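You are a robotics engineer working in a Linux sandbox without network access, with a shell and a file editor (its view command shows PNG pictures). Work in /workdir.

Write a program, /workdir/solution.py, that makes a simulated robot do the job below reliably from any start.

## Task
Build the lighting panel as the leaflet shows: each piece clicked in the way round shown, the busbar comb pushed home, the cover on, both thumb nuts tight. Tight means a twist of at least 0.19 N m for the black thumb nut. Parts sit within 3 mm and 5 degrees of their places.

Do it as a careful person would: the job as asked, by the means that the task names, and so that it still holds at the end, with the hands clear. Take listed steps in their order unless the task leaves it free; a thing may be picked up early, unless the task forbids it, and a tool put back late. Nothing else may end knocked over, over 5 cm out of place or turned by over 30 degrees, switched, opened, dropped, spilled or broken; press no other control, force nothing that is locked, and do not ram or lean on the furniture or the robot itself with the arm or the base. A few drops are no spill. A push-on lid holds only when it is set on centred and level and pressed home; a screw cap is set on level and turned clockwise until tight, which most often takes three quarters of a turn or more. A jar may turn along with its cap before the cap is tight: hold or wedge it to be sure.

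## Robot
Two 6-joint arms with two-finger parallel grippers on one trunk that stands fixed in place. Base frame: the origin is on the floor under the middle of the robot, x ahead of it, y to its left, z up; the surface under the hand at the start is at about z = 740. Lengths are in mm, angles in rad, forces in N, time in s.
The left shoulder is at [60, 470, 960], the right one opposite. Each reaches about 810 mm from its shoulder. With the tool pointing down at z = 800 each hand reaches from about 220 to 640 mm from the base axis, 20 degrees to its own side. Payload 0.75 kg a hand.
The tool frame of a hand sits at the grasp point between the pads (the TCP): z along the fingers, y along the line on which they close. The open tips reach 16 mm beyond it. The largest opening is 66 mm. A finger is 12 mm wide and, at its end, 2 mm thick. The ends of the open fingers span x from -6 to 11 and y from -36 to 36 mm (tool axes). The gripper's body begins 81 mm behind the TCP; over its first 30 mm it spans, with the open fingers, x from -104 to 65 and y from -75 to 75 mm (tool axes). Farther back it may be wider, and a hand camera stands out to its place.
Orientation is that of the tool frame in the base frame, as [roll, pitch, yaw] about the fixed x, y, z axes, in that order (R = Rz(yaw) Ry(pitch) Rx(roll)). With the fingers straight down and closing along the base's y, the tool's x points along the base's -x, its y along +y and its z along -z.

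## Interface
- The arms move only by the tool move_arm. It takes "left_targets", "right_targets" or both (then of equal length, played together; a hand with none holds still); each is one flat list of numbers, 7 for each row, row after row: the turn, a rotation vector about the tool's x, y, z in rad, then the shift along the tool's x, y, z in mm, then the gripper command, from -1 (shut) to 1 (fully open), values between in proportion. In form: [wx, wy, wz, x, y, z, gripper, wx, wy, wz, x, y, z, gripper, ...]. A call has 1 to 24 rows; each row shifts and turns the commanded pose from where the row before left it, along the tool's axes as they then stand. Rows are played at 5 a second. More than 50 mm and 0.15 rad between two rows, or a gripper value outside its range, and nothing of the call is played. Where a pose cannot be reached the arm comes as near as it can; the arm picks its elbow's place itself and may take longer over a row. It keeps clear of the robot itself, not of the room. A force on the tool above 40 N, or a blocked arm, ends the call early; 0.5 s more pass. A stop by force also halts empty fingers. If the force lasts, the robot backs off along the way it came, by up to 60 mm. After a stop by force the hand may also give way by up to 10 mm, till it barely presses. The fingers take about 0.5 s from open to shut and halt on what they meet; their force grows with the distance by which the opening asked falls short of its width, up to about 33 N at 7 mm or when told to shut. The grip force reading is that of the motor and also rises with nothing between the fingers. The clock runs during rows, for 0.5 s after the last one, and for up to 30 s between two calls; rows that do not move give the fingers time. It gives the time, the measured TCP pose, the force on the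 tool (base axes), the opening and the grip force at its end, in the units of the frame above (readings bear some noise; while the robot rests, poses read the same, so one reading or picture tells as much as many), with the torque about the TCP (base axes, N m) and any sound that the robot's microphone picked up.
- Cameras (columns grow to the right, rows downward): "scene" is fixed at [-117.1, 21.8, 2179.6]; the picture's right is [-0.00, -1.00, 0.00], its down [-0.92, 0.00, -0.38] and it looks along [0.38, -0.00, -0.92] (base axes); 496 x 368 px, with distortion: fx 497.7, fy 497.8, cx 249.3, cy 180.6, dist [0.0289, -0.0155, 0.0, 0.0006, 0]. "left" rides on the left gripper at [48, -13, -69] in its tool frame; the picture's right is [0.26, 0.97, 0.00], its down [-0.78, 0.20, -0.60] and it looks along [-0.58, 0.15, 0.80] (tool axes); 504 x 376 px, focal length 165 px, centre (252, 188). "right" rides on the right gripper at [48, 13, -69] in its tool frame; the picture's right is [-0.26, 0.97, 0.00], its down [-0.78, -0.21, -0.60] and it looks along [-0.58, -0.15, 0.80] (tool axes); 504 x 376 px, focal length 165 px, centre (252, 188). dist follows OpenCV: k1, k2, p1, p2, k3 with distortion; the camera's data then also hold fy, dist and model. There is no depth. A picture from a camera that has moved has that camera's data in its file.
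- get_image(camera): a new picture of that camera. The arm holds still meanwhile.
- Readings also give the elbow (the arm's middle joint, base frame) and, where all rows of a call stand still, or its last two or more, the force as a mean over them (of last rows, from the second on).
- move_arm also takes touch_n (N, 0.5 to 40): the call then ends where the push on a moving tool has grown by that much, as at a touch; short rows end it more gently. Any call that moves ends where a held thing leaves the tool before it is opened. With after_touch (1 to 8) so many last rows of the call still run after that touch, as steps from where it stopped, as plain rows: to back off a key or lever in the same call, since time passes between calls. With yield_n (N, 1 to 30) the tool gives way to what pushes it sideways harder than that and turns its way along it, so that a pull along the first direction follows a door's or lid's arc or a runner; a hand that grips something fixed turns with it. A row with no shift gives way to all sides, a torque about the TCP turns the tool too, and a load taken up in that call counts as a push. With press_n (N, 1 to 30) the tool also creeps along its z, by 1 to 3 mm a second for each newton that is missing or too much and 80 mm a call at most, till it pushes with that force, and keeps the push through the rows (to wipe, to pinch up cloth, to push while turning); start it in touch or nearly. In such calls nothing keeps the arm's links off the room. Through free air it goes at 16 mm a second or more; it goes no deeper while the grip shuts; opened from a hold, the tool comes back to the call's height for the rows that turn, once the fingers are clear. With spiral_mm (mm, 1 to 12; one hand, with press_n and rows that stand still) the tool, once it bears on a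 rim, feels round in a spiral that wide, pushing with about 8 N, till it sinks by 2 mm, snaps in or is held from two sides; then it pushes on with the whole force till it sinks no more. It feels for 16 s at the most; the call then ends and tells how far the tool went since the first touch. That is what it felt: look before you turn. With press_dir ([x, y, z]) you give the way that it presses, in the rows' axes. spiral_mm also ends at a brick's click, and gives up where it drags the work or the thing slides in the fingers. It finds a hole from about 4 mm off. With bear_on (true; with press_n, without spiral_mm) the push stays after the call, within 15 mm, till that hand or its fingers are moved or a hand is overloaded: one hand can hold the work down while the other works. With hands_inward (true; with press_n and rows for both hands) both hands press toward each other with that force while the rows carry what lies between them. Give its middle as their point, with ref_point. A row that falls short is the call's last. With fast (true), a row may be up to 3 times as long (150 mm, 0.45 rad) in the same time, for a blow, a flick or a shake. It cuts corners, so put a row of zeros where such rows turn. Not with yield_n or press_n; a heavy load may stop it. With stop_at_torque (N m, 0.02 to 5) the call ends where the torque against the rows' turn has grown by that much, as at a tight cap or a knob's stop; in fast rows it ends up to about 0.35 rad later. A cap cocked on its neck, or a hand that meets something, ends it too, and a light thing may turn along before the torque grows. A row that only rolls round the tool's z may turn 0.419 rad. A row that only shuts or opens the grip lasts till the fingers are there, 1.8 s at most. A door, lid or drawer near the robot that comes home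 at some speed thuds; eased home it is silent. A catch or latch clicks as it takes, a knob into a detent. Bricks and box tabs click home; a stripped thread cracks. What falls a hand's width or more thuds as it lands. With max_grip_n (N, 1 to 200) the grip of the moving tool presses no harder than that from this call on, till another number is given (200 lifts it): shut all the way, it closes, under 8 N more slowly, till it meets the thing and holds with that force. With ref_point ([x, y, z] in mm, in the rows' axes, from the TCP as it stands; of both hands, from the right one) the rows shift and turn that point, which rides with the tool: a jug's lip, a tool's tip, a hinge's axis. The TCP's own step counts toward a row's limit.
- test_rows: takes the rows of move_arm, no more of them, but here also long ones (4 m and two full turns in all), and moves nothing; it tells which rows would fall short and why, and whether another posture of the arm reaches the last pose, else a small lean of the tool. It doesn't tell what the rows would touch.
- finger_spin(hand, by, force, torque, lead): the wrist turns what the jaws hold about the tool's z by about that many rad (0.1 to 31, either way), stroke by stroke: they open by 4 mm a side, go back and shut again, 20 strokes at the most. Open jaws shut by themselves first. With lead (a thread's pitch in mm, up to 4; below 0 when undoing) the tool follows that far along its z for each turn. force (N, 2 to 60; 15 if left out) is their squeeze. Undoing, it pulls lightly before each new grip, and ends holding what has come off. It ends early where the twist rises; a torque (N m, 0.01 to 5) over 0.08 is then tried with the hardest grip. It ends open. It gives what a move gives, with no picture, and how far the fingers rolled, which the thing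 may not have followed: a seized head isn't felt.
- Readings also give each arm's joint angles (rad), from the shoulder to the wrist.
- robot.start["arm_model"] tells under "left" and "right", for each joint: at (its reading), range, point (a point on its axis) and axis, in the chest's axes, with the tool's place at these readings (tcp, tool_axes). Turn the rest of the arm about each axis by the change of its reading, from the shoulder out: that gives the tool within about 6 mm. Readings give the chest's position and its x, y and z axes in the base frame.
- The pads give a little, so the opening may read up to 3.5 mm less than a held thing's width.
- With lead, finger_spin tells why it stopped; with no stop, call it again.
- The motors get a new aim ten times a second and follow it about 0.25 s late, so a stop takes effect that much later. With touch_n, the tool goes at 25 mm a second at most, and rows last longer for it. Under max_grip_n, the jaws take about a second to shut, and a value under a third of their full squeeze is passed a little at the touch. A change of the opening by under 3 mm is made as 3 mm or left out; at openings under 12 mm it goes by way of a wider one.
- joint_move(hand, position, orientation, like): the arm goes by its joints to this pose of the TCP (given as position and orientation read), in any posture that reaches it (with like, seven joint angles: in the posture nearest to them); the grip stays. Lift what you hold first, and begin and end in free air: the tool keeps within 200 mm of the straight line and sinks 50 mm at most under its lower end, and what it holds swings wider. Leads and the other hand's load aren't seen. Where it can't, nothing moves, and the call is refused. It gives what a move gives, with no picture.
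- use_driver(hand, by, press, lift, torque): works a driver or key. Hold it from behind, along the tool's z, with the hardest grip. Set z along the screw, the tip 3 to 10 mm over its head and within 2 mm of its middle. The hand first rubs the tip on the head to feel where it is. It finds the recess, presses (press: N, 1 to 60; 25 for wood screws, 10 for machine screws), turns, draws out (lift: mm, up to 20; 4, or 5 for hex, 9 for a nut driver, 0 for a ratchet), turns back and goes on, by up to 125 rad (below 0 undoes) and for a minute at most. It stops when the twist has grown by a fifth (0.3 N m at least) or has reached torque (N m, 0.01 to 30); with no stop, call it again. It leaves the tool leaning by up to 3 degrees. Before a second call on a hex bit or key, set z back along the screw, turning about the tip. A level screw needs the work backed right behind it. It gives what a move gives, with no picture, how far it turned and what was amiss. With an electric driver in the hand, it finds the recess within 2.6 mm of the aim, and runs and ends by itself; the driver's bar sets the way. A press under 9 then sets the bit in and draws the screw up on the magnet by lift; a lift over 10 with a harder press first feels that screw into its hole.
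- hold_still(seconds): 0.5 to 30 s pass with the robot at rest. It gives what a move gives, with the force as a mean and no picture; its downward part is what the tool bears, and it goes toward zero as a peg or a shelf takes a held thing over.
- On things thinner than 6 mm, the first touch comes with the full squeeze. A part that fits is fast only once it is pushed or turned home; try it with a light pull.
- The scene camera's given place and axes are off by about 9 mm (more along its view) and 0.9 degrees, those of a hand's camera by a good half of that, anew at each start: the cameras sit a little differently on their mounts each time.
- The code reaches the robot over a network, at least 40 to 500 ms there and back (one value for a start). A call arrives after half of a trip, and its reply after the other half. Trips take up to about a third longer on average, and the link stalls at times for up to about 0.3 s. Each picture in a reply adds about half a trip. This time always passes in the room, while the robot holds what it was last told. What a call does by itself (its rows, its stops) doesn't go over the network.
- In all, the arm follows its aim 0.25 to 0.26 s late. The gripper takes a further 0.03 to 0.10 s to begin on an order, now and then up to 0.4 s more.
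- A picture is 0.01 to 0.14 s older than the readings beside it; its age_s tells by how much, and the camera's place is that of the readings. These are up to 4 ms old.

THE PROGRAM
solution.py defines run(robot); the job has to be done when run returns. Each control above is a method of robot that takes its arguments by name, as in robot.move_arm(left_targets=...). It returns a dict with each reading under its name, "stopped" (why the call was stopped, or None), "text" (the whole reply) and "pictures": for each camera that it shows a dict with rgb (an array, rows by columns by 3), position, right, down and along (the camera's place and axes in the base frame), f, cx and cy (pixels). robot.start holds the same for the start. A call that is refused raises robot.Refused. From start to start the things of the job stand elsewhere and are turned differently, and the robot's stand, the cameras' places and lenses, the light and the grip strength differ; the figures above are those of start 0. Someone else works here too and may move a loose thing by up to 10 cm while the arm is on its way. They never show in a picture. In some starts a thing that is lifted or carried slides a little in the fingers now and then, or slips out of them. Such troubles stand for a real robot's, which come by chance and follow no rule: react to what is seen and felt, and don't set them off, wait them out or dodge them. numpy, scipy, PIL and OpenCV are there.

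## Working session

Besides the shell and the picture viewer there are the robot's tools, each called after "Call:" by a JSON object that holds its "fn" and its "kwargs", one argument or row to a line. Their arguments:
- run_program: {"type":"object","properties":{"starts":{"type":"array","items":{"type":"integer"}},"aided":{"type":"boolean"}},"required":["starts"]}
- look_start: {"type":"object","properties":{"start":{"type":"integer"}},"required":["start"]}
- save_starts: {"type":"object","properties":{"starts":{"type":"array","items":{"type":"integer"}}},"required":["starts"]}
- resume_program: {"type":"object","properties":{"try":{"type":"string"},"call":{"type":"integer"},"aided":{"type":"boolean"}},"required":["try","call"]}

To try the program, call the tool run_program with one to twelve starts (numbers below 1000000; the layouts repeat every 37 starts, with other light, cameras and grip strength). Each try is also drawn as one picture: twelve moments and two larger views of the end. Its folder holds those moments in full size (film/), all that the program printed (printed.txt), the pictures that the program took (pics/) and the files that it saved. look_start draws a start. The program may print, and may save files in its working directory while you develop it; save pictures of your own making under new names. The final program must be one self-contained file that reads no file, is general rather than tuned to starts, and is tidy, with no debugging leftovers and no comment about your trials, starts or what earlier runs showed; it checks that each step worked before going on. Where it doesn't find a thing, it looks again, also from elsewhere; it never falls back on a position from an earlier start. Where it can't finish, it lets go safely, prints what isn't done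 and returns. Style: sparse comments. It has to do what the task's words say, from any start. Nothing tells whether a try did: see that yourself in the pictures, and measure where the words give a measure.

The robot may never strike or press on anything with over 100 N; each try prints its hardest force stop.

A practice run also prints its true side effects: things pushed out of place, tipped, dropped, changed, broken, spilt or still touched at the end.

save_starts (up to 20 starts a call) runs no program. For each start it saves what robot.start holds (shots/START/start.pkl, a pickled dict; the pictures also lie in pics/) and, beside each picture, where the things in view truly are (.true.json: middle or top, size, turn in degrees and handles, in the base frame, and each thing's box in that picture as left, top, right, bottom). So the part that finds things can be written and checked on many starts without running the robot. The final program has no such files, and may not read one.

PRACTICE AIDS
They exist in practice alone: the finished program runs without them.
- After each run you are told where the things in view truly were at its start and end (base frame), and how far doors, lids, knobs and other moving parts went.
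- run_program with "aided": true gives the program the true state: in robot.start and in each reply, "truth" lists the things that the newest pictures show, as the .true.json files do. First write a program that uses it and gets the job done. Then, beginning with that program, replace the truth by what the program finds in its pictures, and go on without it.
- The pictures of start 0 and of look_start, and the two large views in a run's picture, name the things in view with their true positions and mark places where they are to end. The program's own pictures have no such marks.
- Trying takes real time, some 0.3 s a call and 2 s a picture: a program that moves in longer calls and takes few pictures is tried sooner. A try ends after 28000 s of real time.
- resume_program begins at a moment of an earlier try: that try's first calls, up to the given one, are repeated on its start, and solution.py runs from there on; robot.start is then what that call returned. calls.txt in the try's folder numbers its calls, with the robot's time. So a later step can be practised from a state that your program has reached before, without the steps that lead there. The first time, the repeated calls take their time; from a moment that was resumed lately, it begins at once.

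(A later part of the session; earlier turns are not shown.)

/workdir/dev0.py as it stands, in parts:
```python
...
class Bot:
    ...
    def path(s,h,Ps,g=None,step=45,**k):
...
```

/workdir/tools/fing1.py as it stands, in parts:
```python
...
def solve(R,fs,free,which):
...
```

View /workdir/v/a.png

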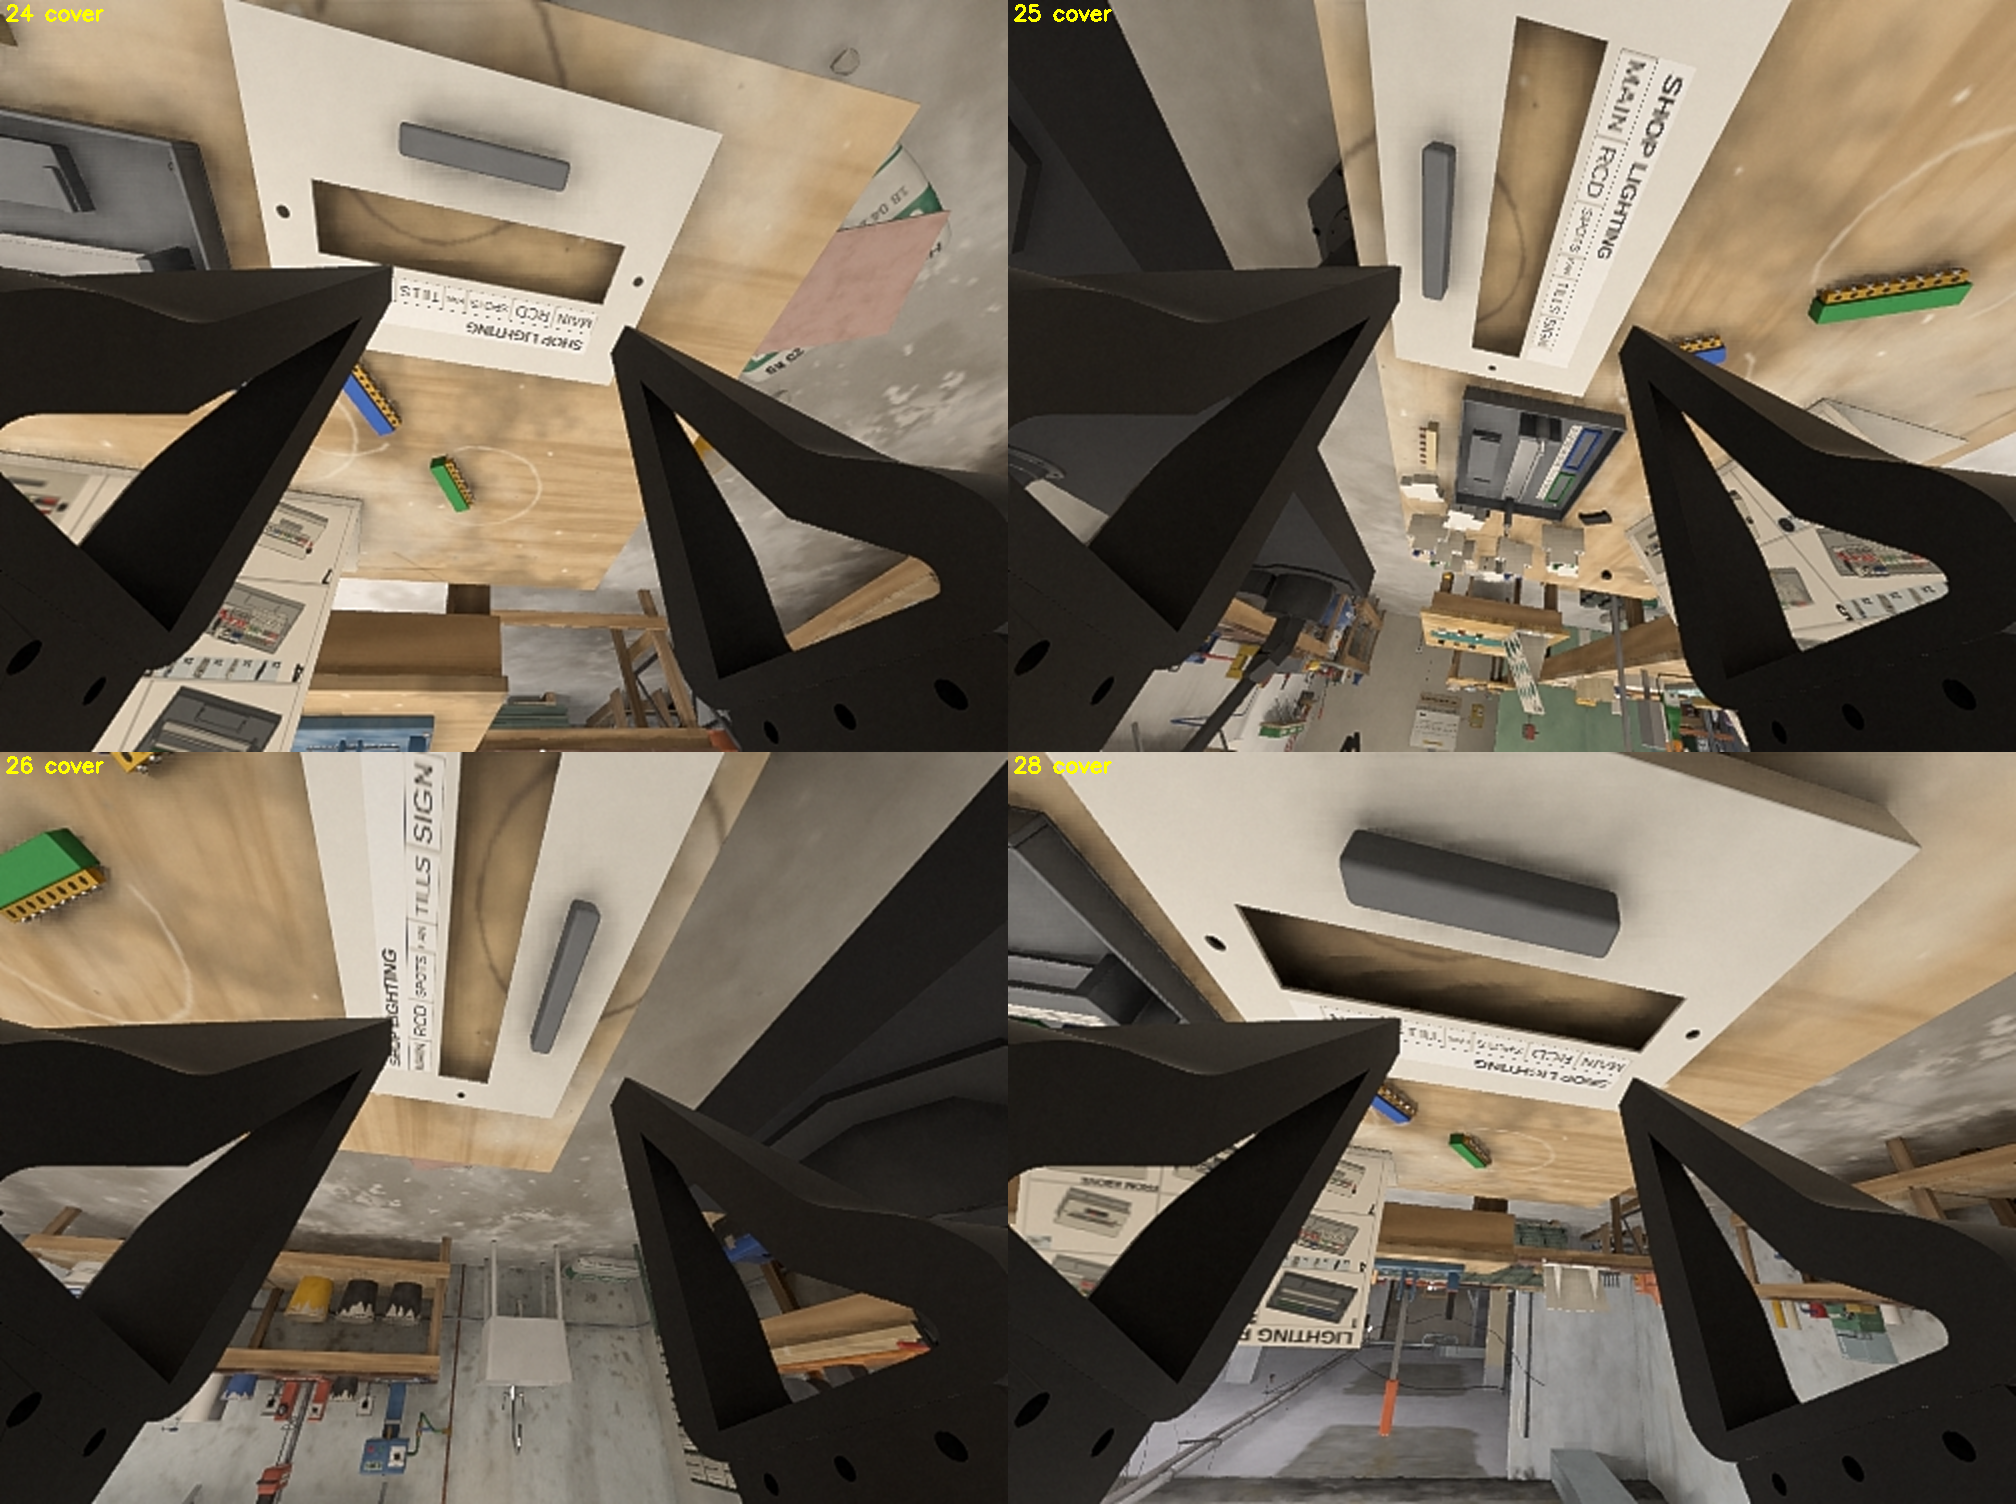

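```bash
cd /workdir; mkdir -p src; cat > src/10_geom.py <<'E'
"""Builds the lighting panel: two bars, ten rail pieces, the comb, the cover and two thumb nuts."""
import itertools

import cv2
import numpy as np
from scipy.spatial.transform import Rotation

DEG = np.pi / 180
TABLE = 740.0
HANDS = ('left', 'right')
X, Y, Z = np.eye(3)


# ---------------------------------------------------------------- poses

def rot(v):
    a = float(np.sqrt(v[0] * v[0] + v[1] * v[1] + v[2] * v[2]))
    if a < 1e-12:
        return np.eye(3)
    k = np.array([[0, -v[2], v[1]], [v[2], 0, -v[0]], [-v[1], v[0], 0]]) / a
    return np.eye(3) + np.sin(a) * k + (1 - np.cos(a)) * k @ k


def rotvec(R):
    return Rotation.from_matrix(R[:3, :3]).as_rotvec()


def frame(R=None, p=(0, 0, 0)):
    M = np.eye(4)
    if R is not None:
        M[:3, :3] = R
    M[:3, 3] = p
    return M


def inv(M):
    return frame(M[:3, :3].T, -M[:3, :3].T @ M[:3, 3])


def apply(M, pts):
    return np.asarray(pts, float) @ M[:3, :3].T + M[:3, 3]


def shifted(M, d):
    return frame(M[:3, :3], M[:3, 3] + d)


def twisted(M, t, about):
    """M turned by t[3:] about a point and shifted by t[:3], both in the outer axes."""
    R = rot(t[3:])
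    return frame(R @ M[:3, :3], about + R @ (M[:3, 3] - about) + t[:3])


def gap(A, B, point=(0, 0, 0)):
    """The twist, about a point that rides with A, which takes A to B."""
    return np.r_[apply(B, point) - apply(A, point), rotvec(B[:3, :3] @ A[:3, :3].T)]


def carry(src, dst):
    """Matrix that restates a twist about src as a twist about dst."""
    r = np.asarray(dst) - src
    A = np.eye(6)
    A[:3, 3:] = [[0, r[2], -r[1]], [-r[2], 0, r[0]], [r[1], -r[0], 0]]
    return A


def norm(v):
    return float(np.linalg.norm(v))


def unit(v):
    return np.asarray(v, float) / max(norm(v), 1e-9)


def spread(mm, deg):
    """Covariance of a twist from its deviations in mm and degrees."""
    return np.diag(np.r_[np.ones(3) * mm, np.ones(3) * deg * DEG] ** 2)


E
cat > src/20_shape.py <<'E'
# ---------------------------------------------------------------- shapes

CORNERS = np.array(list(itertools.product((0, 1), repeat=3)))
BOX_EDGES = np.array([(a, b) for a in range(8) for b in range(a) if bin(a ^ b).count('1') == 1])
RING = np.c_[np.cos(np.arange(17) * np.pi / 8), np.sin(np.arange(17) * np.pi / 8), np.zeros(17)]


class Shape:
    """Boxes (x0, x1, y0, y1, z0, z1, colour) and upright cylinders (x, y, radius, z0, z1, colour)."""

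    def __init__(self, boxes, cylinders=()):
        rows = list(boxes) + [(x - r, x + r, y - r, y + r, a, b, c) for x, y, r, a, b, c in cylinders]
        span = np.sort(np.array([r[:6] for r in rows], float).reshape(-1, 3, 2), axis=2)
        self.lo, self.hi = span[..., 0], span[..., 1]
        self.colour = np.array([r[6] for r in rows], float)
        self.round = np.arange(len(rows)) >= len(boxes)
        self.bounds = np.array([self.lo.min(0), self.hi.max(0)])
        self.centre = self.bounds.mean(0)
        self.radius = norm(self.bounds[1] - self.centre)
        lines = []
        for lo, hi, is_round in zip(self.lo, self.hi, self.round):
            flat = hi[2] - lo[2] < 0.5
            if is_round:
                for z in (hi[2],) if flat else (lo[2], hi[2]):
                    ring = RING * (hi[0] - lo[0]) * 0.506 + np.r_[(lo + hi)[:2] / 2, z]
                    lines += list(zip(ring[:-1], ring[1:]))
            else:
                lines += [e for e in (lo + CORNERS * (hi - lo))[BOX_EDGES] if not flat or e[:, 2].min() == hi[2]]
        self.lines = np.array(lines)

    def segments(self, eye):
        """Its edges, with the outlines that the cylinders show to this eye."""
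        lines = [self.lines]
        for lo, hi in zip(self.lo[self.round], self.hi[self.round]):
            mid, r = (lo + hi)[:2] / 2, (hi[0] - lo[0]) / 2
            d = eye[:2] - mid
            turn = np.arccos(min(1.0, r / max(norm(d), 1e-6)))
            for a in np.arctan2(d[1], d[0]) + np.array([turn, -turn]):
                p = mid + r * np.array([np.cos(a), np.sin(a)])
                lines.append([[np.r_[p, lo[2]], np.r_[p, hi[2]]]])
        return np.concatenate(lines)

    def hit(self, eye, rays):
        """Depth, colour and normal where the rays first meet it."""
        rays = np.where(np.abs(rays) < 1e-7, 1e-7, rays).astype(np.float32)
        near, far = [], []
        for k in range(3):
            a = np.outer(1 / rays[:, k], (self.lo[:, k] - eye[k]).astype(np.float32))
            b = np.outer(1 / rays[:, k], (self.hi[:, k] - eye[k]).astype(np.float32))
            near.append(np.minimum(a, b))
            far.append(np.maximum(a, b))
        if self.round.any():
            c = (self.lo + self.hi)[self.round, :2] / 2 - eye[:2]
            r = (self.hi - self.lo)[self.round, 0] / 2
            a = (rays[:, :2] ** 2).sum(1)[:, None]
            b = rays[:, :2] @ c.T
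            disc = b * b - a * ((c * c).sum(1) - r * r)
            root = np.sqrt(np.maximum(disc, 0))
            near[0][:, self.round] = near[1][:, self.round] = np.where(disc > 0, (b - root) / a, np.inf)
            far[0][:, self.round] = far[1][:, self.round] = (b + root) / a
        t = np.maximum(np.maximum(near[0], near[1]), near[2])
        t[(t > np.minimum(np.minimum(far[0], far[1]), far[2])) | (t < 0)] = np.inf
        i, k = np.arange(len(rays)), t.argmin(1)
        axis = np.argmax([n[i, k] for n in near], axis=0)
        return t[i, k], self.colour[k], -np.eye(3)[axis] * np.sign(rays)

    def distance(self, pts):
        """Distance from the points to it; negative inside."""
        d = np.abs(pts[:, None] - (self.lo + self.hi) / 2) - (self.hi - self.lo) / 2
        if self.round.any():
            r = (self.hi - self.lo)[self.round, 0] / 2
            d[:, self.round, 0] = np.hypot(d[:, self.round, 0] + r, d[:, self.round, 1] + r) - r
            d[:, self.round, 1] = -1e3
        return (np.sqrt((np.maximum(d, 0) ** 2).sum(2)) + np.minimum(d.max(2), 0)).min(1)


WOOD = np.array([200.0, 168, 122])


def cast(things, eye, rays):
    """Depth, expected colour and index of what the rays meet among (shape, pose) pairs; -1 is the bench."""
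    depth = np.where(rays[:, 2] < -1e-6, (TABLE - eye[2]) / np.minimum(rays[:, 2], -1e-6), 1e6)
    colour = np.tile(WOOD, (len(rays), 1))
    owner = np.full(len(rays), -1)
    length = np.linalg.norm(rays, axis=1)
    for k, (shape, pose) in enumerate(things):
        c = apply(pose, shape.centre) - eye
        near = np.flatnonzero(c @ c - np.maximum(rays @ c / length, 0) ** 2 < shape.radius ** 2)
        if not len(near):
            continue
        t, col, normal = shape.hit((eye - pose[:3, 3]) @ pose[:3, :3], rays[near] @ pose[:3, :3])
        up = (normal @ pose[2, :3])[:, None]
        col = col * (np.array([0.68, 0.65, 0.6]) + np.where(up > 0, up * [0.32, 0.35, 0.4], up * 0.2))
        first = t < depth[near]
        near = near[first]
        depth[near], colour[near], owner[near] = t[first], col[first], k
    return depth, colour, owner


E
cat > src/40_view.py <<'E'
# ---------------------------------------------------------------- pictures

TINT = np.array([[1 / 3, 1 / 3, 1 / 3], [0.6, 0, -0.6], [-0.45, 0.9, -0.45]], np.float32)


class View:
    """A picture without distortion, the pose of its camera and the pixels that the robot hides."""

    def __init__(self, picture, pose, hand=None):
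        self.pose, self.hand, self.f = pose, hand, float(picture['f'])
        self.centre = np.array([picture['cx'] - 0.5, picture['cy'] - 0.5])
        rgb = np.asarray(picture['rgb'])
        if picture.get('dist') is not None:
            K = np.array([[self.f, 0, self.centre[0]], [0, picture.get('fy', self.f), self.centre[1]], [0, 0, 1]])
            K2 = K.copy()
            K2[1, 1] = self.f
            maps = cv2.initUndistortRectifyMap(K, np.array(picture['dist'], float), None, K2, rgb.shape[1::-1], cv2.CV_32FC1)
            rgb = cv2.remap(rgb, *maps, cv2.INTER_CUBIC, borderMode=cv2.BORDER_REPLICATE)
        self.raw = rgb.astype(np.float32)
        self.size = np.array(rgb.shape[1::-1])
        self.hidden = np.zeros(rgb.shape[:2], np.uint8)
        self.balance(np.ones(3))

    def balance(self, gain):
        self.rgb = self.raw * np.float32(gain)
        self.tint = cv2.GaussianBlur(self.rgb @ TINT.T, (0, 0), 0.6)

    def project(self, pts):
        q = (pts - self.pose[:3, 3]) @ self.pose[:3, :3]
        return q[..., :2] / np.maximum(q[..., 2:], 1.0) * self.f + self.centre, q[..., 2]

    def rays(self, px):
        return np.c_[(px - self.centre) / self.f, np.ones(len(px))] @ self.pose[:3, :3].T

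    def on_plane(self, px, z):
        r = self.rays(np.atleast_2d(px))
        return self.pose[:3, 3] + r * ((z - self.pose[2, 3]) / np.minimum(r[:, 2:], -1e-3))

    def free(self, px, margin=2):
        inside = ((px >= margin) & (px < self.size - 1 - margin)).all(-1)
        i = np.rint(np.clip(px, 0, self.size - 1)).astype(int)
        return inside & (self.hidden[i[..., 1], i[..., 0]] == 0)

    def sample(self, px, image=None):
        px = np.asarray(px, np.float32)
        flat = px.reshape(-1, 2)
        grid = np.resize(flat, (-(-len(flat) // 512) or 1, 512, 2))
        out = cv2.remap(self.rgb if image is None else image, grid, None, cv2.INTER_LINEAR, borderMode=cv2.BORDER_REPLICATE)
        return out.reshape(-1, *out.shape[2:])[:len(flat)].reshape(*px.shape[:-1], *out.shape[2:])


class Edges:
    """Points along the edges that one thing should show in a view, with the step in colour across each."""

    def __init__(self, view, shape, pose, others=(), step=2.5):
        eye, R = view.pose[:3, 3], view.pose[:3, :3]
        lines = apply(pose, shape.segments(apply(inv(pose), eye)))
        a, b = (lines[:, 0] - eye) @ R, (lines[:, 1] - eye) @ R
        lo, hi = np.zeros(len(a)), np.ones(len(a))
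        w, h = view.size / 2 / view.f + 0.02
        for plane in ([1, 0, w], [-1, 0, w], [0, 1, h], [0, -1, h]):
            da, db = a @ plane, b @ plane
            cut = da / np.where(da == db, 1e-9, da - db)
            lo = np.where(da < 0, np.where(db < 0, 2, np.maximum(lo, cut)), lo)
            hi = np.where(db < 0, np.minimum(hi, cut), hi)
        k = np.flatnonzero(hi > lo)
        za, zb = (np.maximum(a[k, 2] + s[k] * (b - a)[k, 2], 1) for s in (lo, hi))
        pa, pb = ((a[k] + s[k, None] * (b - a)[k])[:, :2] / z[:, None] * view.f for s, z in ((lo, za), (hi, zb)))
        length = np.linalg.norm(pb - pa, axis=1)
        count = np.where(length > 0.5, np.maximum(np.rint(length / step), 1), 0).astype(int)
        j = np.repeat(np.arange(len(k)), count)
        s = (np.arange(len(j)) - np.repeat(np.cumsum(count) - count, count) + 0.5) / count[j]
        px = pa[j] + s[:, None] * (pb - pa)[j] + view.centre
        keep = view.free(px)
        j, s, px = j[keep], s[keep], px[keep]
        line = k[j]
        along = lo[line] + (hi - lo)[line] * s * za[j] / (s * za[j] + (1 - s) * zb[j])
        pts = lines[line, 0] + along[:, None] * (lines[line, 1] - lines[line, 0])
        normal = (pb - pa)[j] @ [[0, 1], [-1, 0]] / length[j, None]
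        z = (pts - eye) @ R[:, 2]
        things = [(shape, pose), *others]
        seen = np.flatnonzero(cast(things, eye, view.rays(px))[0] > z - 0.4)
        sides = cast(things, eye, view.rays(np.r_[px[seen] + 1.1 * normal[seen], px[seen] - 1.1 * normal[seen]]))
        plus, minus = sides[1].reshape(2, -1, 3)
        jump = (plus - minus) @ TINT.T
        strong = np.linalg.norm(jump, axis=1) > 14
        i = seen[strong]
        self.view, self.pts, self.px, self.normal = view, pts[i], px[i], normal[i]
        self.line, self.along = line[i], along[i]
        self.contrast = np.linalg.norm(jump[strong], axis=1)
        self.jump = jump[strong] / self.contrast[:, None]
        self.weight = np.minimum(length[j] / count[j] / 2.5, step / 2.5)[i] * np.minimum(self.contrast / 45, 1)
        self.weight *= np.where(self.pts[:, 2] < TABLE + 1.0, 0.5, 1)
        self.centre = apply(pose, shape.centre)
        m = np.c_[self.normal * view.f, -((self.px - view.centre) * self.normal).sum(1)] / z[i, None] @ R.T
        self.J = np.c_[m, np.cross(self.pts - self.centre, m)]

    def rate(self, d):
        """From slopes of the tint across the edges: their size the expected way, and their likeness (0 to 1)."""
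        g = np.einsum('n...c,nc->n...', d, self.jump)
        side = np.sqrt(np.maximum((d * d).sum(-1) - g * g, 0))
        s = np.maximum(g - 0.5 * side - 1.5, 0)
        return g, s / (s + (3 + 0.1 * self.contrast).reshape(-1, *[1] * (g.ndim - 1)))

    def scan(self, reach):
        """Finds the likely edges within reach (pixels) of each point."""
        offsets = np.arange(-reach - 2, reach + 3.0)
        px = self.px[:, None] + offsets[:, None] * self.normal[:, None]
        t = self.view.sample(px, self.view.tint)
        g, like = self.rate(t[:, 2:] - t[:, :-2])
        mid = g[:, 1:-1]
        peak = (mid >= g[:, :-2]) & (mid > g[:, 2:]) & self.view.free(px[:, 2:-2], 1)
        self.like = like[:, 1:-1] * peak
        best = np.argsort(-self.like, axis=1)[:, :4]
        sub = 0.5 * (g[:, :-2] - g[:, 2:]) / np.minimum(g[:, :-2] - 2 * mid + g[:, 2:], -1e-6)
        self.found = np.take_along_axis(offsets[2:-2] + np.clip(sub, -0.5, 0.5), best, 1)
        self.sure = np.take_along_axis(self.like, best, 1)

    def match(self, twist, scale):
        """Residual and weight of the best candidate of each point after this twist."""
        r = self.found - (self.J @ twist)[:, None]
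        w = self.sure * np.exp(-0.5 * (r / scale) ** 2)
        i, k = np.arange(len(r)), w.argmax(1)
        return r[i, k], w[i, k] * self.weight

    def settle(self, twist, prior, bias, scales):
        """Robust least squares from a first twist; prior is an information matrix about -bias."""
        for scale in scales:
            r, w = self.match(twist, scale)
            H = self.J.T @ (self.J * (w / (2 * scale * scale))[:, None])
            twist = twist + np.linalg.solve(H + prior, self.J.T @ (w * r) / (2 * scale * scale) - prior @ (twist + bias))
        return twist, H


class Fit:
    """The pose that best lays a shape's edges on a picture, from a guess with covariance cov about its centre."""

    def __init__(self, view, shape, pose, cov, others=()):
        cov = cov + spread(0.02, 0.02)
        prior, root = np.linalg.inv(cov), np.linalg.cholesky(cov)
        self.pose, self.twist, self.info, self.share, self.support = pose, np.zeros(6), np.zeros((6, 6)), 0.0, 0.0
        rng = np.random.default_rng(0)
        for stage in range(4):
            e = self.edges = Edges(view, shape, self.pose, others)
            if e.weight.sum() < 3:
                self.share = self.support = 0.0
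                return
            sigma = float(np.percentile(np.linalg.norm(e.J @ root, axis=1), 80)) * (1, 0.35, 0, 0)[stage]
            reach = int(np.clip(3 * sigma + 2, 3, 30))
            e.scan(reach)
            starts = [np.zeros(6)]
            if sigma > 1:
                tries = rng.normal(size=(1500, 6)) @ root.T * (1.15, 0.4)[stage]
                blur = cv2.GaussianBlur(e.like.astype(np.float32), (2 * reach + 1, 1), max(0.8, sigma / 4), borderType=0)
                i = np.arange(0, len(e.J), 1 + len(e.J) // 400)
                at = np.clip(np.rint(e.J[i] @ tries.T).astype(int) + reach, 0, 2 * reach)
                starts += list(tries[np.argsort(-(e.weight[i] @ blur[i[:, None], at]))[:8]])
            scales = np.r_[np.geomspace(max(1.2, sigma / 3), 0.8, 5), 0.7, 0.7]
            results = []
            for t in starts:
                t, H = e.settle(t, prior, self.twist, scales)
                results.append((e.match(t, 0.9)[1].sum() - 0.3 * (t + self.twist) @ prior @ (t + self.twist), t, H))
            _, t, self.info = max(results, key=lambda r: r[0])
            self.pose = twisted(self.pose, t, e.centre)
            self.twist = gap(pose, self.pose, shape.centre)
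            self.support = float(e.match(t, 0.9)[1].sum())
            self.share = self.support / e.weight.sum()
            if sigma <= 1 and np.abs(e.J @ t).max() < 0.8:
                break
        self.strain = float(self.twist @ prior @ self.twist)


E
cat > build.sh <<'E'
#!/bin/bash
cd /workdir; cat src/*.py > core.py
E
chmod +x build.sh; ./build.sh
cat > tools/pm.py <<'E'
# parametric models for fitting
import sys; sys.path.insert(0,'/workdir')
from core import *
WHITE=(212,210,202);SLATE=(95,97,102);STEEL=(205,203,200);BLACK=(35,35,36);BLUE=(50,90,190);GREEN=(45,150,65);YELLOW=(235,180,30);RED=(200,40,35);BRASS=(205,150,40);GREY=(120,122,126);CREAM=(205,190,145);COPPER=(200,100,45)
def ring(x0,x1,y0,y1,t,z0,z1,c): return [(x0,x1,y0,y0+t,z0,z1,c),(x0,x1,y1-t,y1,z0,z1,c),(x0,x0+t,y0+t,y1-t,z0,z1,c),(x1-t,x1,y0+t,y1-t,z0,z1,c)]
P={}
P['base']=dict(hx=143,hy=98,rim=22,wall=2.5,floor=4,fx0=8,fx1=107,fy0=57,fy1=82,ft=4,fz=10,sx=108,sy0=43,sy1=54,shx=60.5,shy0=-82,shy1=-43,shz=12,gx=56,gy0=-72,gy1=-43.1,gz=15,rx=120,ry=17.5,ri=12.5,rz=11.5,wx0=-116,wx1=-108,wy=26,wz=38,tx=129,pr=7,pz=52,tr=3,tz=66,scx=125,scy=80,scr=3.5)
def base(p):
    b=[(-p.hx+1,p.hx-1,-p.hy+1,p.hy-1,0,p.floor,SLATE)]+ring(-p.hx,p.hx,-p.hy,p.hy,p.wall,0,p.rim,SLATE)
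    b+=ring(-p.fx1,-p.fx0,p.fy0,p.fy1,p.ft,p.floor,p.fz,BLUE)+ring(p.fx0,p.fx1,p.fy0,p.fy1,p.ft,p.floor,p.fz,GREEN)
    b+=[(-p.sx,p.sx,p.sy0,p.sy1,p.floor,p.floor+.2,WHITE),(-p.shx,p.shx,p.shy0,p.shy1,p.floor,p.shz,(110,112,116))]
    b+=[(s*p.gx,s*p.shx,p.gy0,p.gy1,p.shz,p.gz,(110,112,116)) for s in(-1,1)]
    b+=[(p.wx1,p.rx,s*p.ri,s*p.ry,p.rz-1,p.rz,STEEL) for s in(-1,1)]+[(p.wx1,p.rx,s*p.ri,s*(p.ri+1),p.floor,p.rz-1,STEEL) for s in(-1,1)]+[(p.wx1,p.rx,-p.ri,p.ri,p.floor,p.floor+1,STEEL),(p.wx0,p.wx1,-p.wy,p.wy,p.floor,p.wz,SLATE)]
    c=[(s*p.tx,0,p.pr,p.floor,p.pz,SLATE) for s in(-1,1)]+[(s*p.tx,0,p.tr,p.pz,p.tz,STEEL) for s in(-1,1)]+[(s*p.scx,t*p.scy,p.scr,p.floor+1,p.floor+1.4,(170,170,170)) for s in(-1,1) for t in(-1,1)]
    return Shape(b,c)
def body(w,hy,p,c=WHITE): return [(-w,w,-hy,hy,p.slz,p.sh,c),(-w,w,p.sly,hy,0,p.slz,c),(-w,w,-hy,-p.sly,0,p.slz,c)]
mod=dict(w=17.9,hy=41,sly=18,slz=6,sh=45,ny=22.5,nz=68)
P['main']=dict(mod,lx=15,ly0=-18,ly1=-7,lz=77,s0=14,s1=21.5)
def main(p,c=RED): return Shape(body(p.w,p.hy,p)+[(-p.w,p.w,-p.ny,p.ny,p.sh,p.nz,WHITE),(-p.lx,p.lx,p.ly0,p.ly1,p.nz,p.lz,c),(-p.w+.5,p.w-.5,p.s0,p.s1,p.nz,p.nz+.2,c)])
P['breaker']=dict(mod,w=8.9,lx=6,ly0=-18,ly1=-7,lz=77,s0=14,s1=21.5,k0=-16,k1=0,kx=6,scy=32,scr=4)
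def breaker(p,c=BLUE): return Shape(body(p.w,p.hy,p)+[(-p.w,p.w,-p.ny,p.ny,p.sh,p.nz,WHITE),(-p.lx,p.lx,p.ly0,p.ly1,p.nz,p.lz,c),(-p.w+.5,p.w-.5,p.s0,p.s1,p.nz,p.nz+.2,c),(-p.kx,p.kx,p.k0,p.k1,p.nz,p.nz+.2,BLACK)],[(0,s*p.scy,p.scr,p.sh,p.sh+.2,(60,60,60)) for s in(-1,1)])
P['trip']=dict(mod,lx0=-15,lx1=3,ly0=-18,ly1=-7,lz=77,s0=14,s1=21.5,bx=10,by=-12,br=3.5,bz=71)
def trip(p,c=BLACK): return Shape(body(p.w,p.hy,p)+[(-p.w,p.w,-p.ny,p.ny,p.sh,p.nz,WHITE),(p.lx0,p.lx1,p.ly0,p.ly1,p.nz,p.lz,c),(-p.w+.5,p.w-.5,p.s0,p.s1,p.nz,p.nz+.2,c)],[(p.bx,p.by,p.br,p.nz,p.bz,YELLOW)])
P['time']=dict(mod,dy=-7,dr=13,dz=71,er=10,ez=73)
def time(p): return Shape(body(p.w,p.hy,p)+[(-p.w,p.w,-p.ny,p.ny,p.sh,p.nz,WHITE)],[(0,p.dy,p.dr,p.nz,p.dz,GREY),(0,p.dy,p.er,p.dz,p.ez,WHITE)])
P['blank']=dict(mod,w=8.9,hy=32)
def blank(p): return Shape(body(p.w,p.hy,p)+[(-p.w,p.w,-p.ny,p.ny,p.sh,p.nz,WHITE)])
P['stop']=dict(w=5,hy=26,sly=18,slz=6,sh=36)
def stop(p): return Shape(body(p.w,p.hy,p,BLACK))
P['bar']=dict(hx=45,hy=8,z=15,bx=43,by=4.5,bz=24)
def bar(p,c=BLUE): return Shape([(-p.hx,p.hx,-p.hy,p.hy,0,p.z,c),(-p.bx,p.bx,-p.by,p.by,p.z,p.bz,BRASS)])
P['comb']=dict(hx=53.5,y0=-13,y1=0,z=17,pitch=18,pr=2.2,py=12,pz=9)
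def comb(p): return Shape([(-p.hx,p.hx,p.y0,p.y1,0,p.z,CREAM)]+[((i-2.5)*p.pitch-p.pr,(i-2.5)*p.pitch+p.pr,p.y1,p.py,p.pz-1,p.pz+1,COPPER) for i in range(6)])
P['cover']=dict(hx=143,hy=98,z=32,t=2.5,wx=110,wy=24,hdx=45,hy0=-57,hy1=-43,hz=52,tx=129,tr=4.5)
def cover(p):
    z=p.z-p.t
    return Shape(ring(-p.hx,p.hx,-p.hy,p.hy,p.t,0,z,WHITE)+[(-p.hx,p.hx,s*p.wy,s*p.hy,z,p.z,WHITE) for s in(-1,1)]+[(s*p.wx,s*p.hx,-p.wy,p.wy,z,p.z,WHITE) for s in(-1,1)]+[(-p.hdx,p.hdx,p.hy0,p.hy1,p.z,p.hz,GREY)],[(s*p.tx,0,p.tr,p.z,p.z+.1,(50,40,30)) for s in(-1,1)])
P['nut']=dict(r=13,z0=7,z=17,hr=7)
def nut(p): return Shape([],[(0,0,p.r,p.z0,p.z,BLACK),(0,0,p.hr,0,p.z0,BLACK)])
from types import SimpleNamespace as NS
import pickle,os
if os.path.exists('/workdir/params.pkl'):
    for k,v in pickle.load(open('/workdir/params.pkl','rb')).items(): P[k].update({a:b for a,b in v.items() if a in P[k]})
def make(n,d=None,**k): return globals()[n](NS(**(d or P[n])),**k)
def nominal(h):
    s=1 if h=='left' else -1
    R=np.array([[0.2562*s,0.9666,0],[-0.7757,0.2056*s,-0.5966],[-0.5767,0.1529*s,0.8025]]).T
    return frame(Rotation.from_matrix(R).as_matrix(),[47.7,-12.65*s,-68.5 if s>0 else -70.1])
def mount(h,x): N=nominal(h); return frame(rot(x[3:]*DEG)@N[:3,:3],N[:3,3]+x[:3])
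def toolpose(r,h): return frame(Rotation.from_euler('xyz',r[h+'_orientation']).as_matrix(), r[h+'_position'])
BLADE=np.array([(8.6,2.4,15.4),(7,0,15.4),(-.9,0,15.4),(-.9,2.4,15.4),(-26,7,-54),(21,31,-52),(-24,31,-52),(17,6,-57)])
HEEL=np.array([(x,y,z) for x,z in((19,-39),(25,-47),(25,-58),(22,-75),(-22,-75),(-22,-60)) for y in(7,30)])
def fingermask(view,M,w):
    v=np.zeros(view.hidden.shape,np.uint8)
    for s in(-1,1):
        for H in(BLADE,HEEL):
            p=(H+[0,w/2,0])*[1,s,1]; q=apply(inv(M),p); u=q[:,:2]/np.maximum(q[:,2:],2)*view.f+view.centre
            cv2.fillConvexPoly(v,cv2.convexHull(np.rint(u).astype(np.int32)),1)
    view.hidden=cv2.dilate(v,np.ones((5,5),np.uint8))
def draw(view,es,s=2,box=None):
    im=cv2.resize(np.clip(view.rgb,0,255).astype(np.uint8)[:,:,::-1],None,fx=s,fy=s,interpolation=cv2.INTER_CUBIC)
    c,_=cv2.findContours(cv2.resize(view.hidden,im.shape[1::-1],interpolation=0),0,1); cv2.drawContours(im,c,-1,(255,128,0),1)
    for e in es:
        if not len(e.px): continue
        e.scan(3); r,w=e.match(np.zeros(6),0.9)
        for p,k in zip(e.px,w/e.weight): cv2.circle(im,tuple(np.rint((p+.5)*s-.5).astype(int).tolist()),0 if s<3 else 1,(0,255,0) if k>0.3 else (0,0,255),-1)
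    if box is not None: im=im[int(box[1]*s):int(box[3]*s),int(box[0]*s):int(box[2]*s)]
    return im
def tile(ims,cols,fn):
    ims=list(ims)
    while len(ims)%cols: ims.append(ims[0]*0)
    cv2.imwrite(fn,np.vstack([np.hstack(ims[k:k+cols]) for k in range(0,len(ims),cols)]))
def ba(n,items,fixed=(),iters=5,verbose=True,sig=2.0,**kw):
    """items: [view,pose,cov,others]; refines P[n] and the poses"""
    keys=[k for k in P[n] if k not in fixed]; p0=dict(P[n])
    for it in range(iters):
        sh=make(n,**kw); shs=[make(n,dict(P[n],**{k:P[n][k]+1e-3}),**kw) for k in keys]
        H=np.eye(len(keys))/sig**2; b=-np.array([P[n][k]-p0[k] for k in keys])/sig**2; sc=max(0.7,2.0*0.6**it); shares=[]
        for itx in items:
            v,pose,cov,oth=itx; f=Fit(v,sh,pose,cov,oth); itx[1]=pose=f.pose; e=Edges(v,sh,pose,oth)
            if f.share<0.2: shares.append(0); continue
            e.scan(5); r,w=e.match(np.zeros(6),sc); eye=apply(inv(pose),v.pose[:3,3]); L0=sh.segments(eye)
            Jp=[]
            for s2 in shs:
                d=(s2.segments(eye)-L0)[e.line]*1e3; d=d[:,0]+e.along[:,None]*(d[:,1]-d[:,0]); Jp.append(((d@pose[:3,:3].T)*e.J[:,:3]).sum(1))
            Jp=np.array(Jp).T; w=w/(2*sc*sc); A=np.linalg.inv(e.J.T@(e.J*w[:,None])+np.linalg.inv(cov+spread(.02,.02))); B=Jp.T@(e.J*w[:,None])
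            H+=Jp.T@(Jp*w[:,None])-B@A@B.T; b+=Jp.T@(w*r)-B@A@(e.J.T@(w*r)); shares.append(round(f.share,2))
        d=np.linalg.solve(H,b)
        for k,x in zip(keys,d): P[n][k]+=x
    sd=np.sqrt(np.diag(np.linalg.inv(H)))
    if verbose: print(n,shares); print('  ',' '.join(f'{k}={P[n][k]:.1f}'+(f'(~{s:.1f})' if s>.35 else '') for k,s in zip(keys,sd)))
E
cat > tools/fitbase.py <<'E'
from pm import *
import time as tm
np.set_printoptions(precision=2,suppress=True,linewidth=170)
L=pickle.load(open('runs/005_start0/log.pkl','rb')); g,XX=pickle.load(open('fing.pkl','rb')); C=pickle.load(open('base0.pkl','rb'))
B=frame(rot(Z*-90*DEG),[477,67,740]); items=[]
for i,c in C.items():
    t,h,r,l=L[i]; M=mount(h,XX[int(h=='right')]); v=View(r['pictures'][h],B@frame(None,[0,0,5])@c,h); fingermask(v,M,66)
    items.append([v,B,spread(2,1),[]])
t0=tm.time(); ba('base',items,fixed=['hx','floor'],iters=7); print(tm.time()-t0)
pickle.dump(P,open('params.pkl','wb'))
sh=make('base'); tile([draw(v,[Edges(v,sh,p)],2) for v,p,_,_ in [items[k] for k in(1,2,5,7)]],2,'v/a.png')
E
python3 tools/fitbase.py
```

```text
base [np.float64(0.69), np.float64(0.7), np.float64(0.58), np.float64(0.68), np.float64(0.64), np.float64(0.68), np.float64(0.7), np.float64(0.76)]
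   hy=98.0 rim=24.4 wall=2.5 fx0=8.7 fx1=107.4 fy0=57.7 fy1=82.5 ft=3.9 fz=9.4 sx=108.2 sy0=43.0 sy1=55.8 shx=60.4 shy0=-81.1 shy1=-42.6 shz=15.6 gx=54.7 gy0=-70.2(~0.7) gy1=-42.7 gz=19.8 rx=120.4 ry=17.3 ri=12.7 rz=13.2 wx0=-116.7 wx1=-108.2 wy=25.7 wz=40.9 tx=129.3 pr=7.3 pz=52.2 tr=2.1 tz=69.9(~0.5) scx=124.8 scy=79.2 scr=3.0
3.7172391414642334
```

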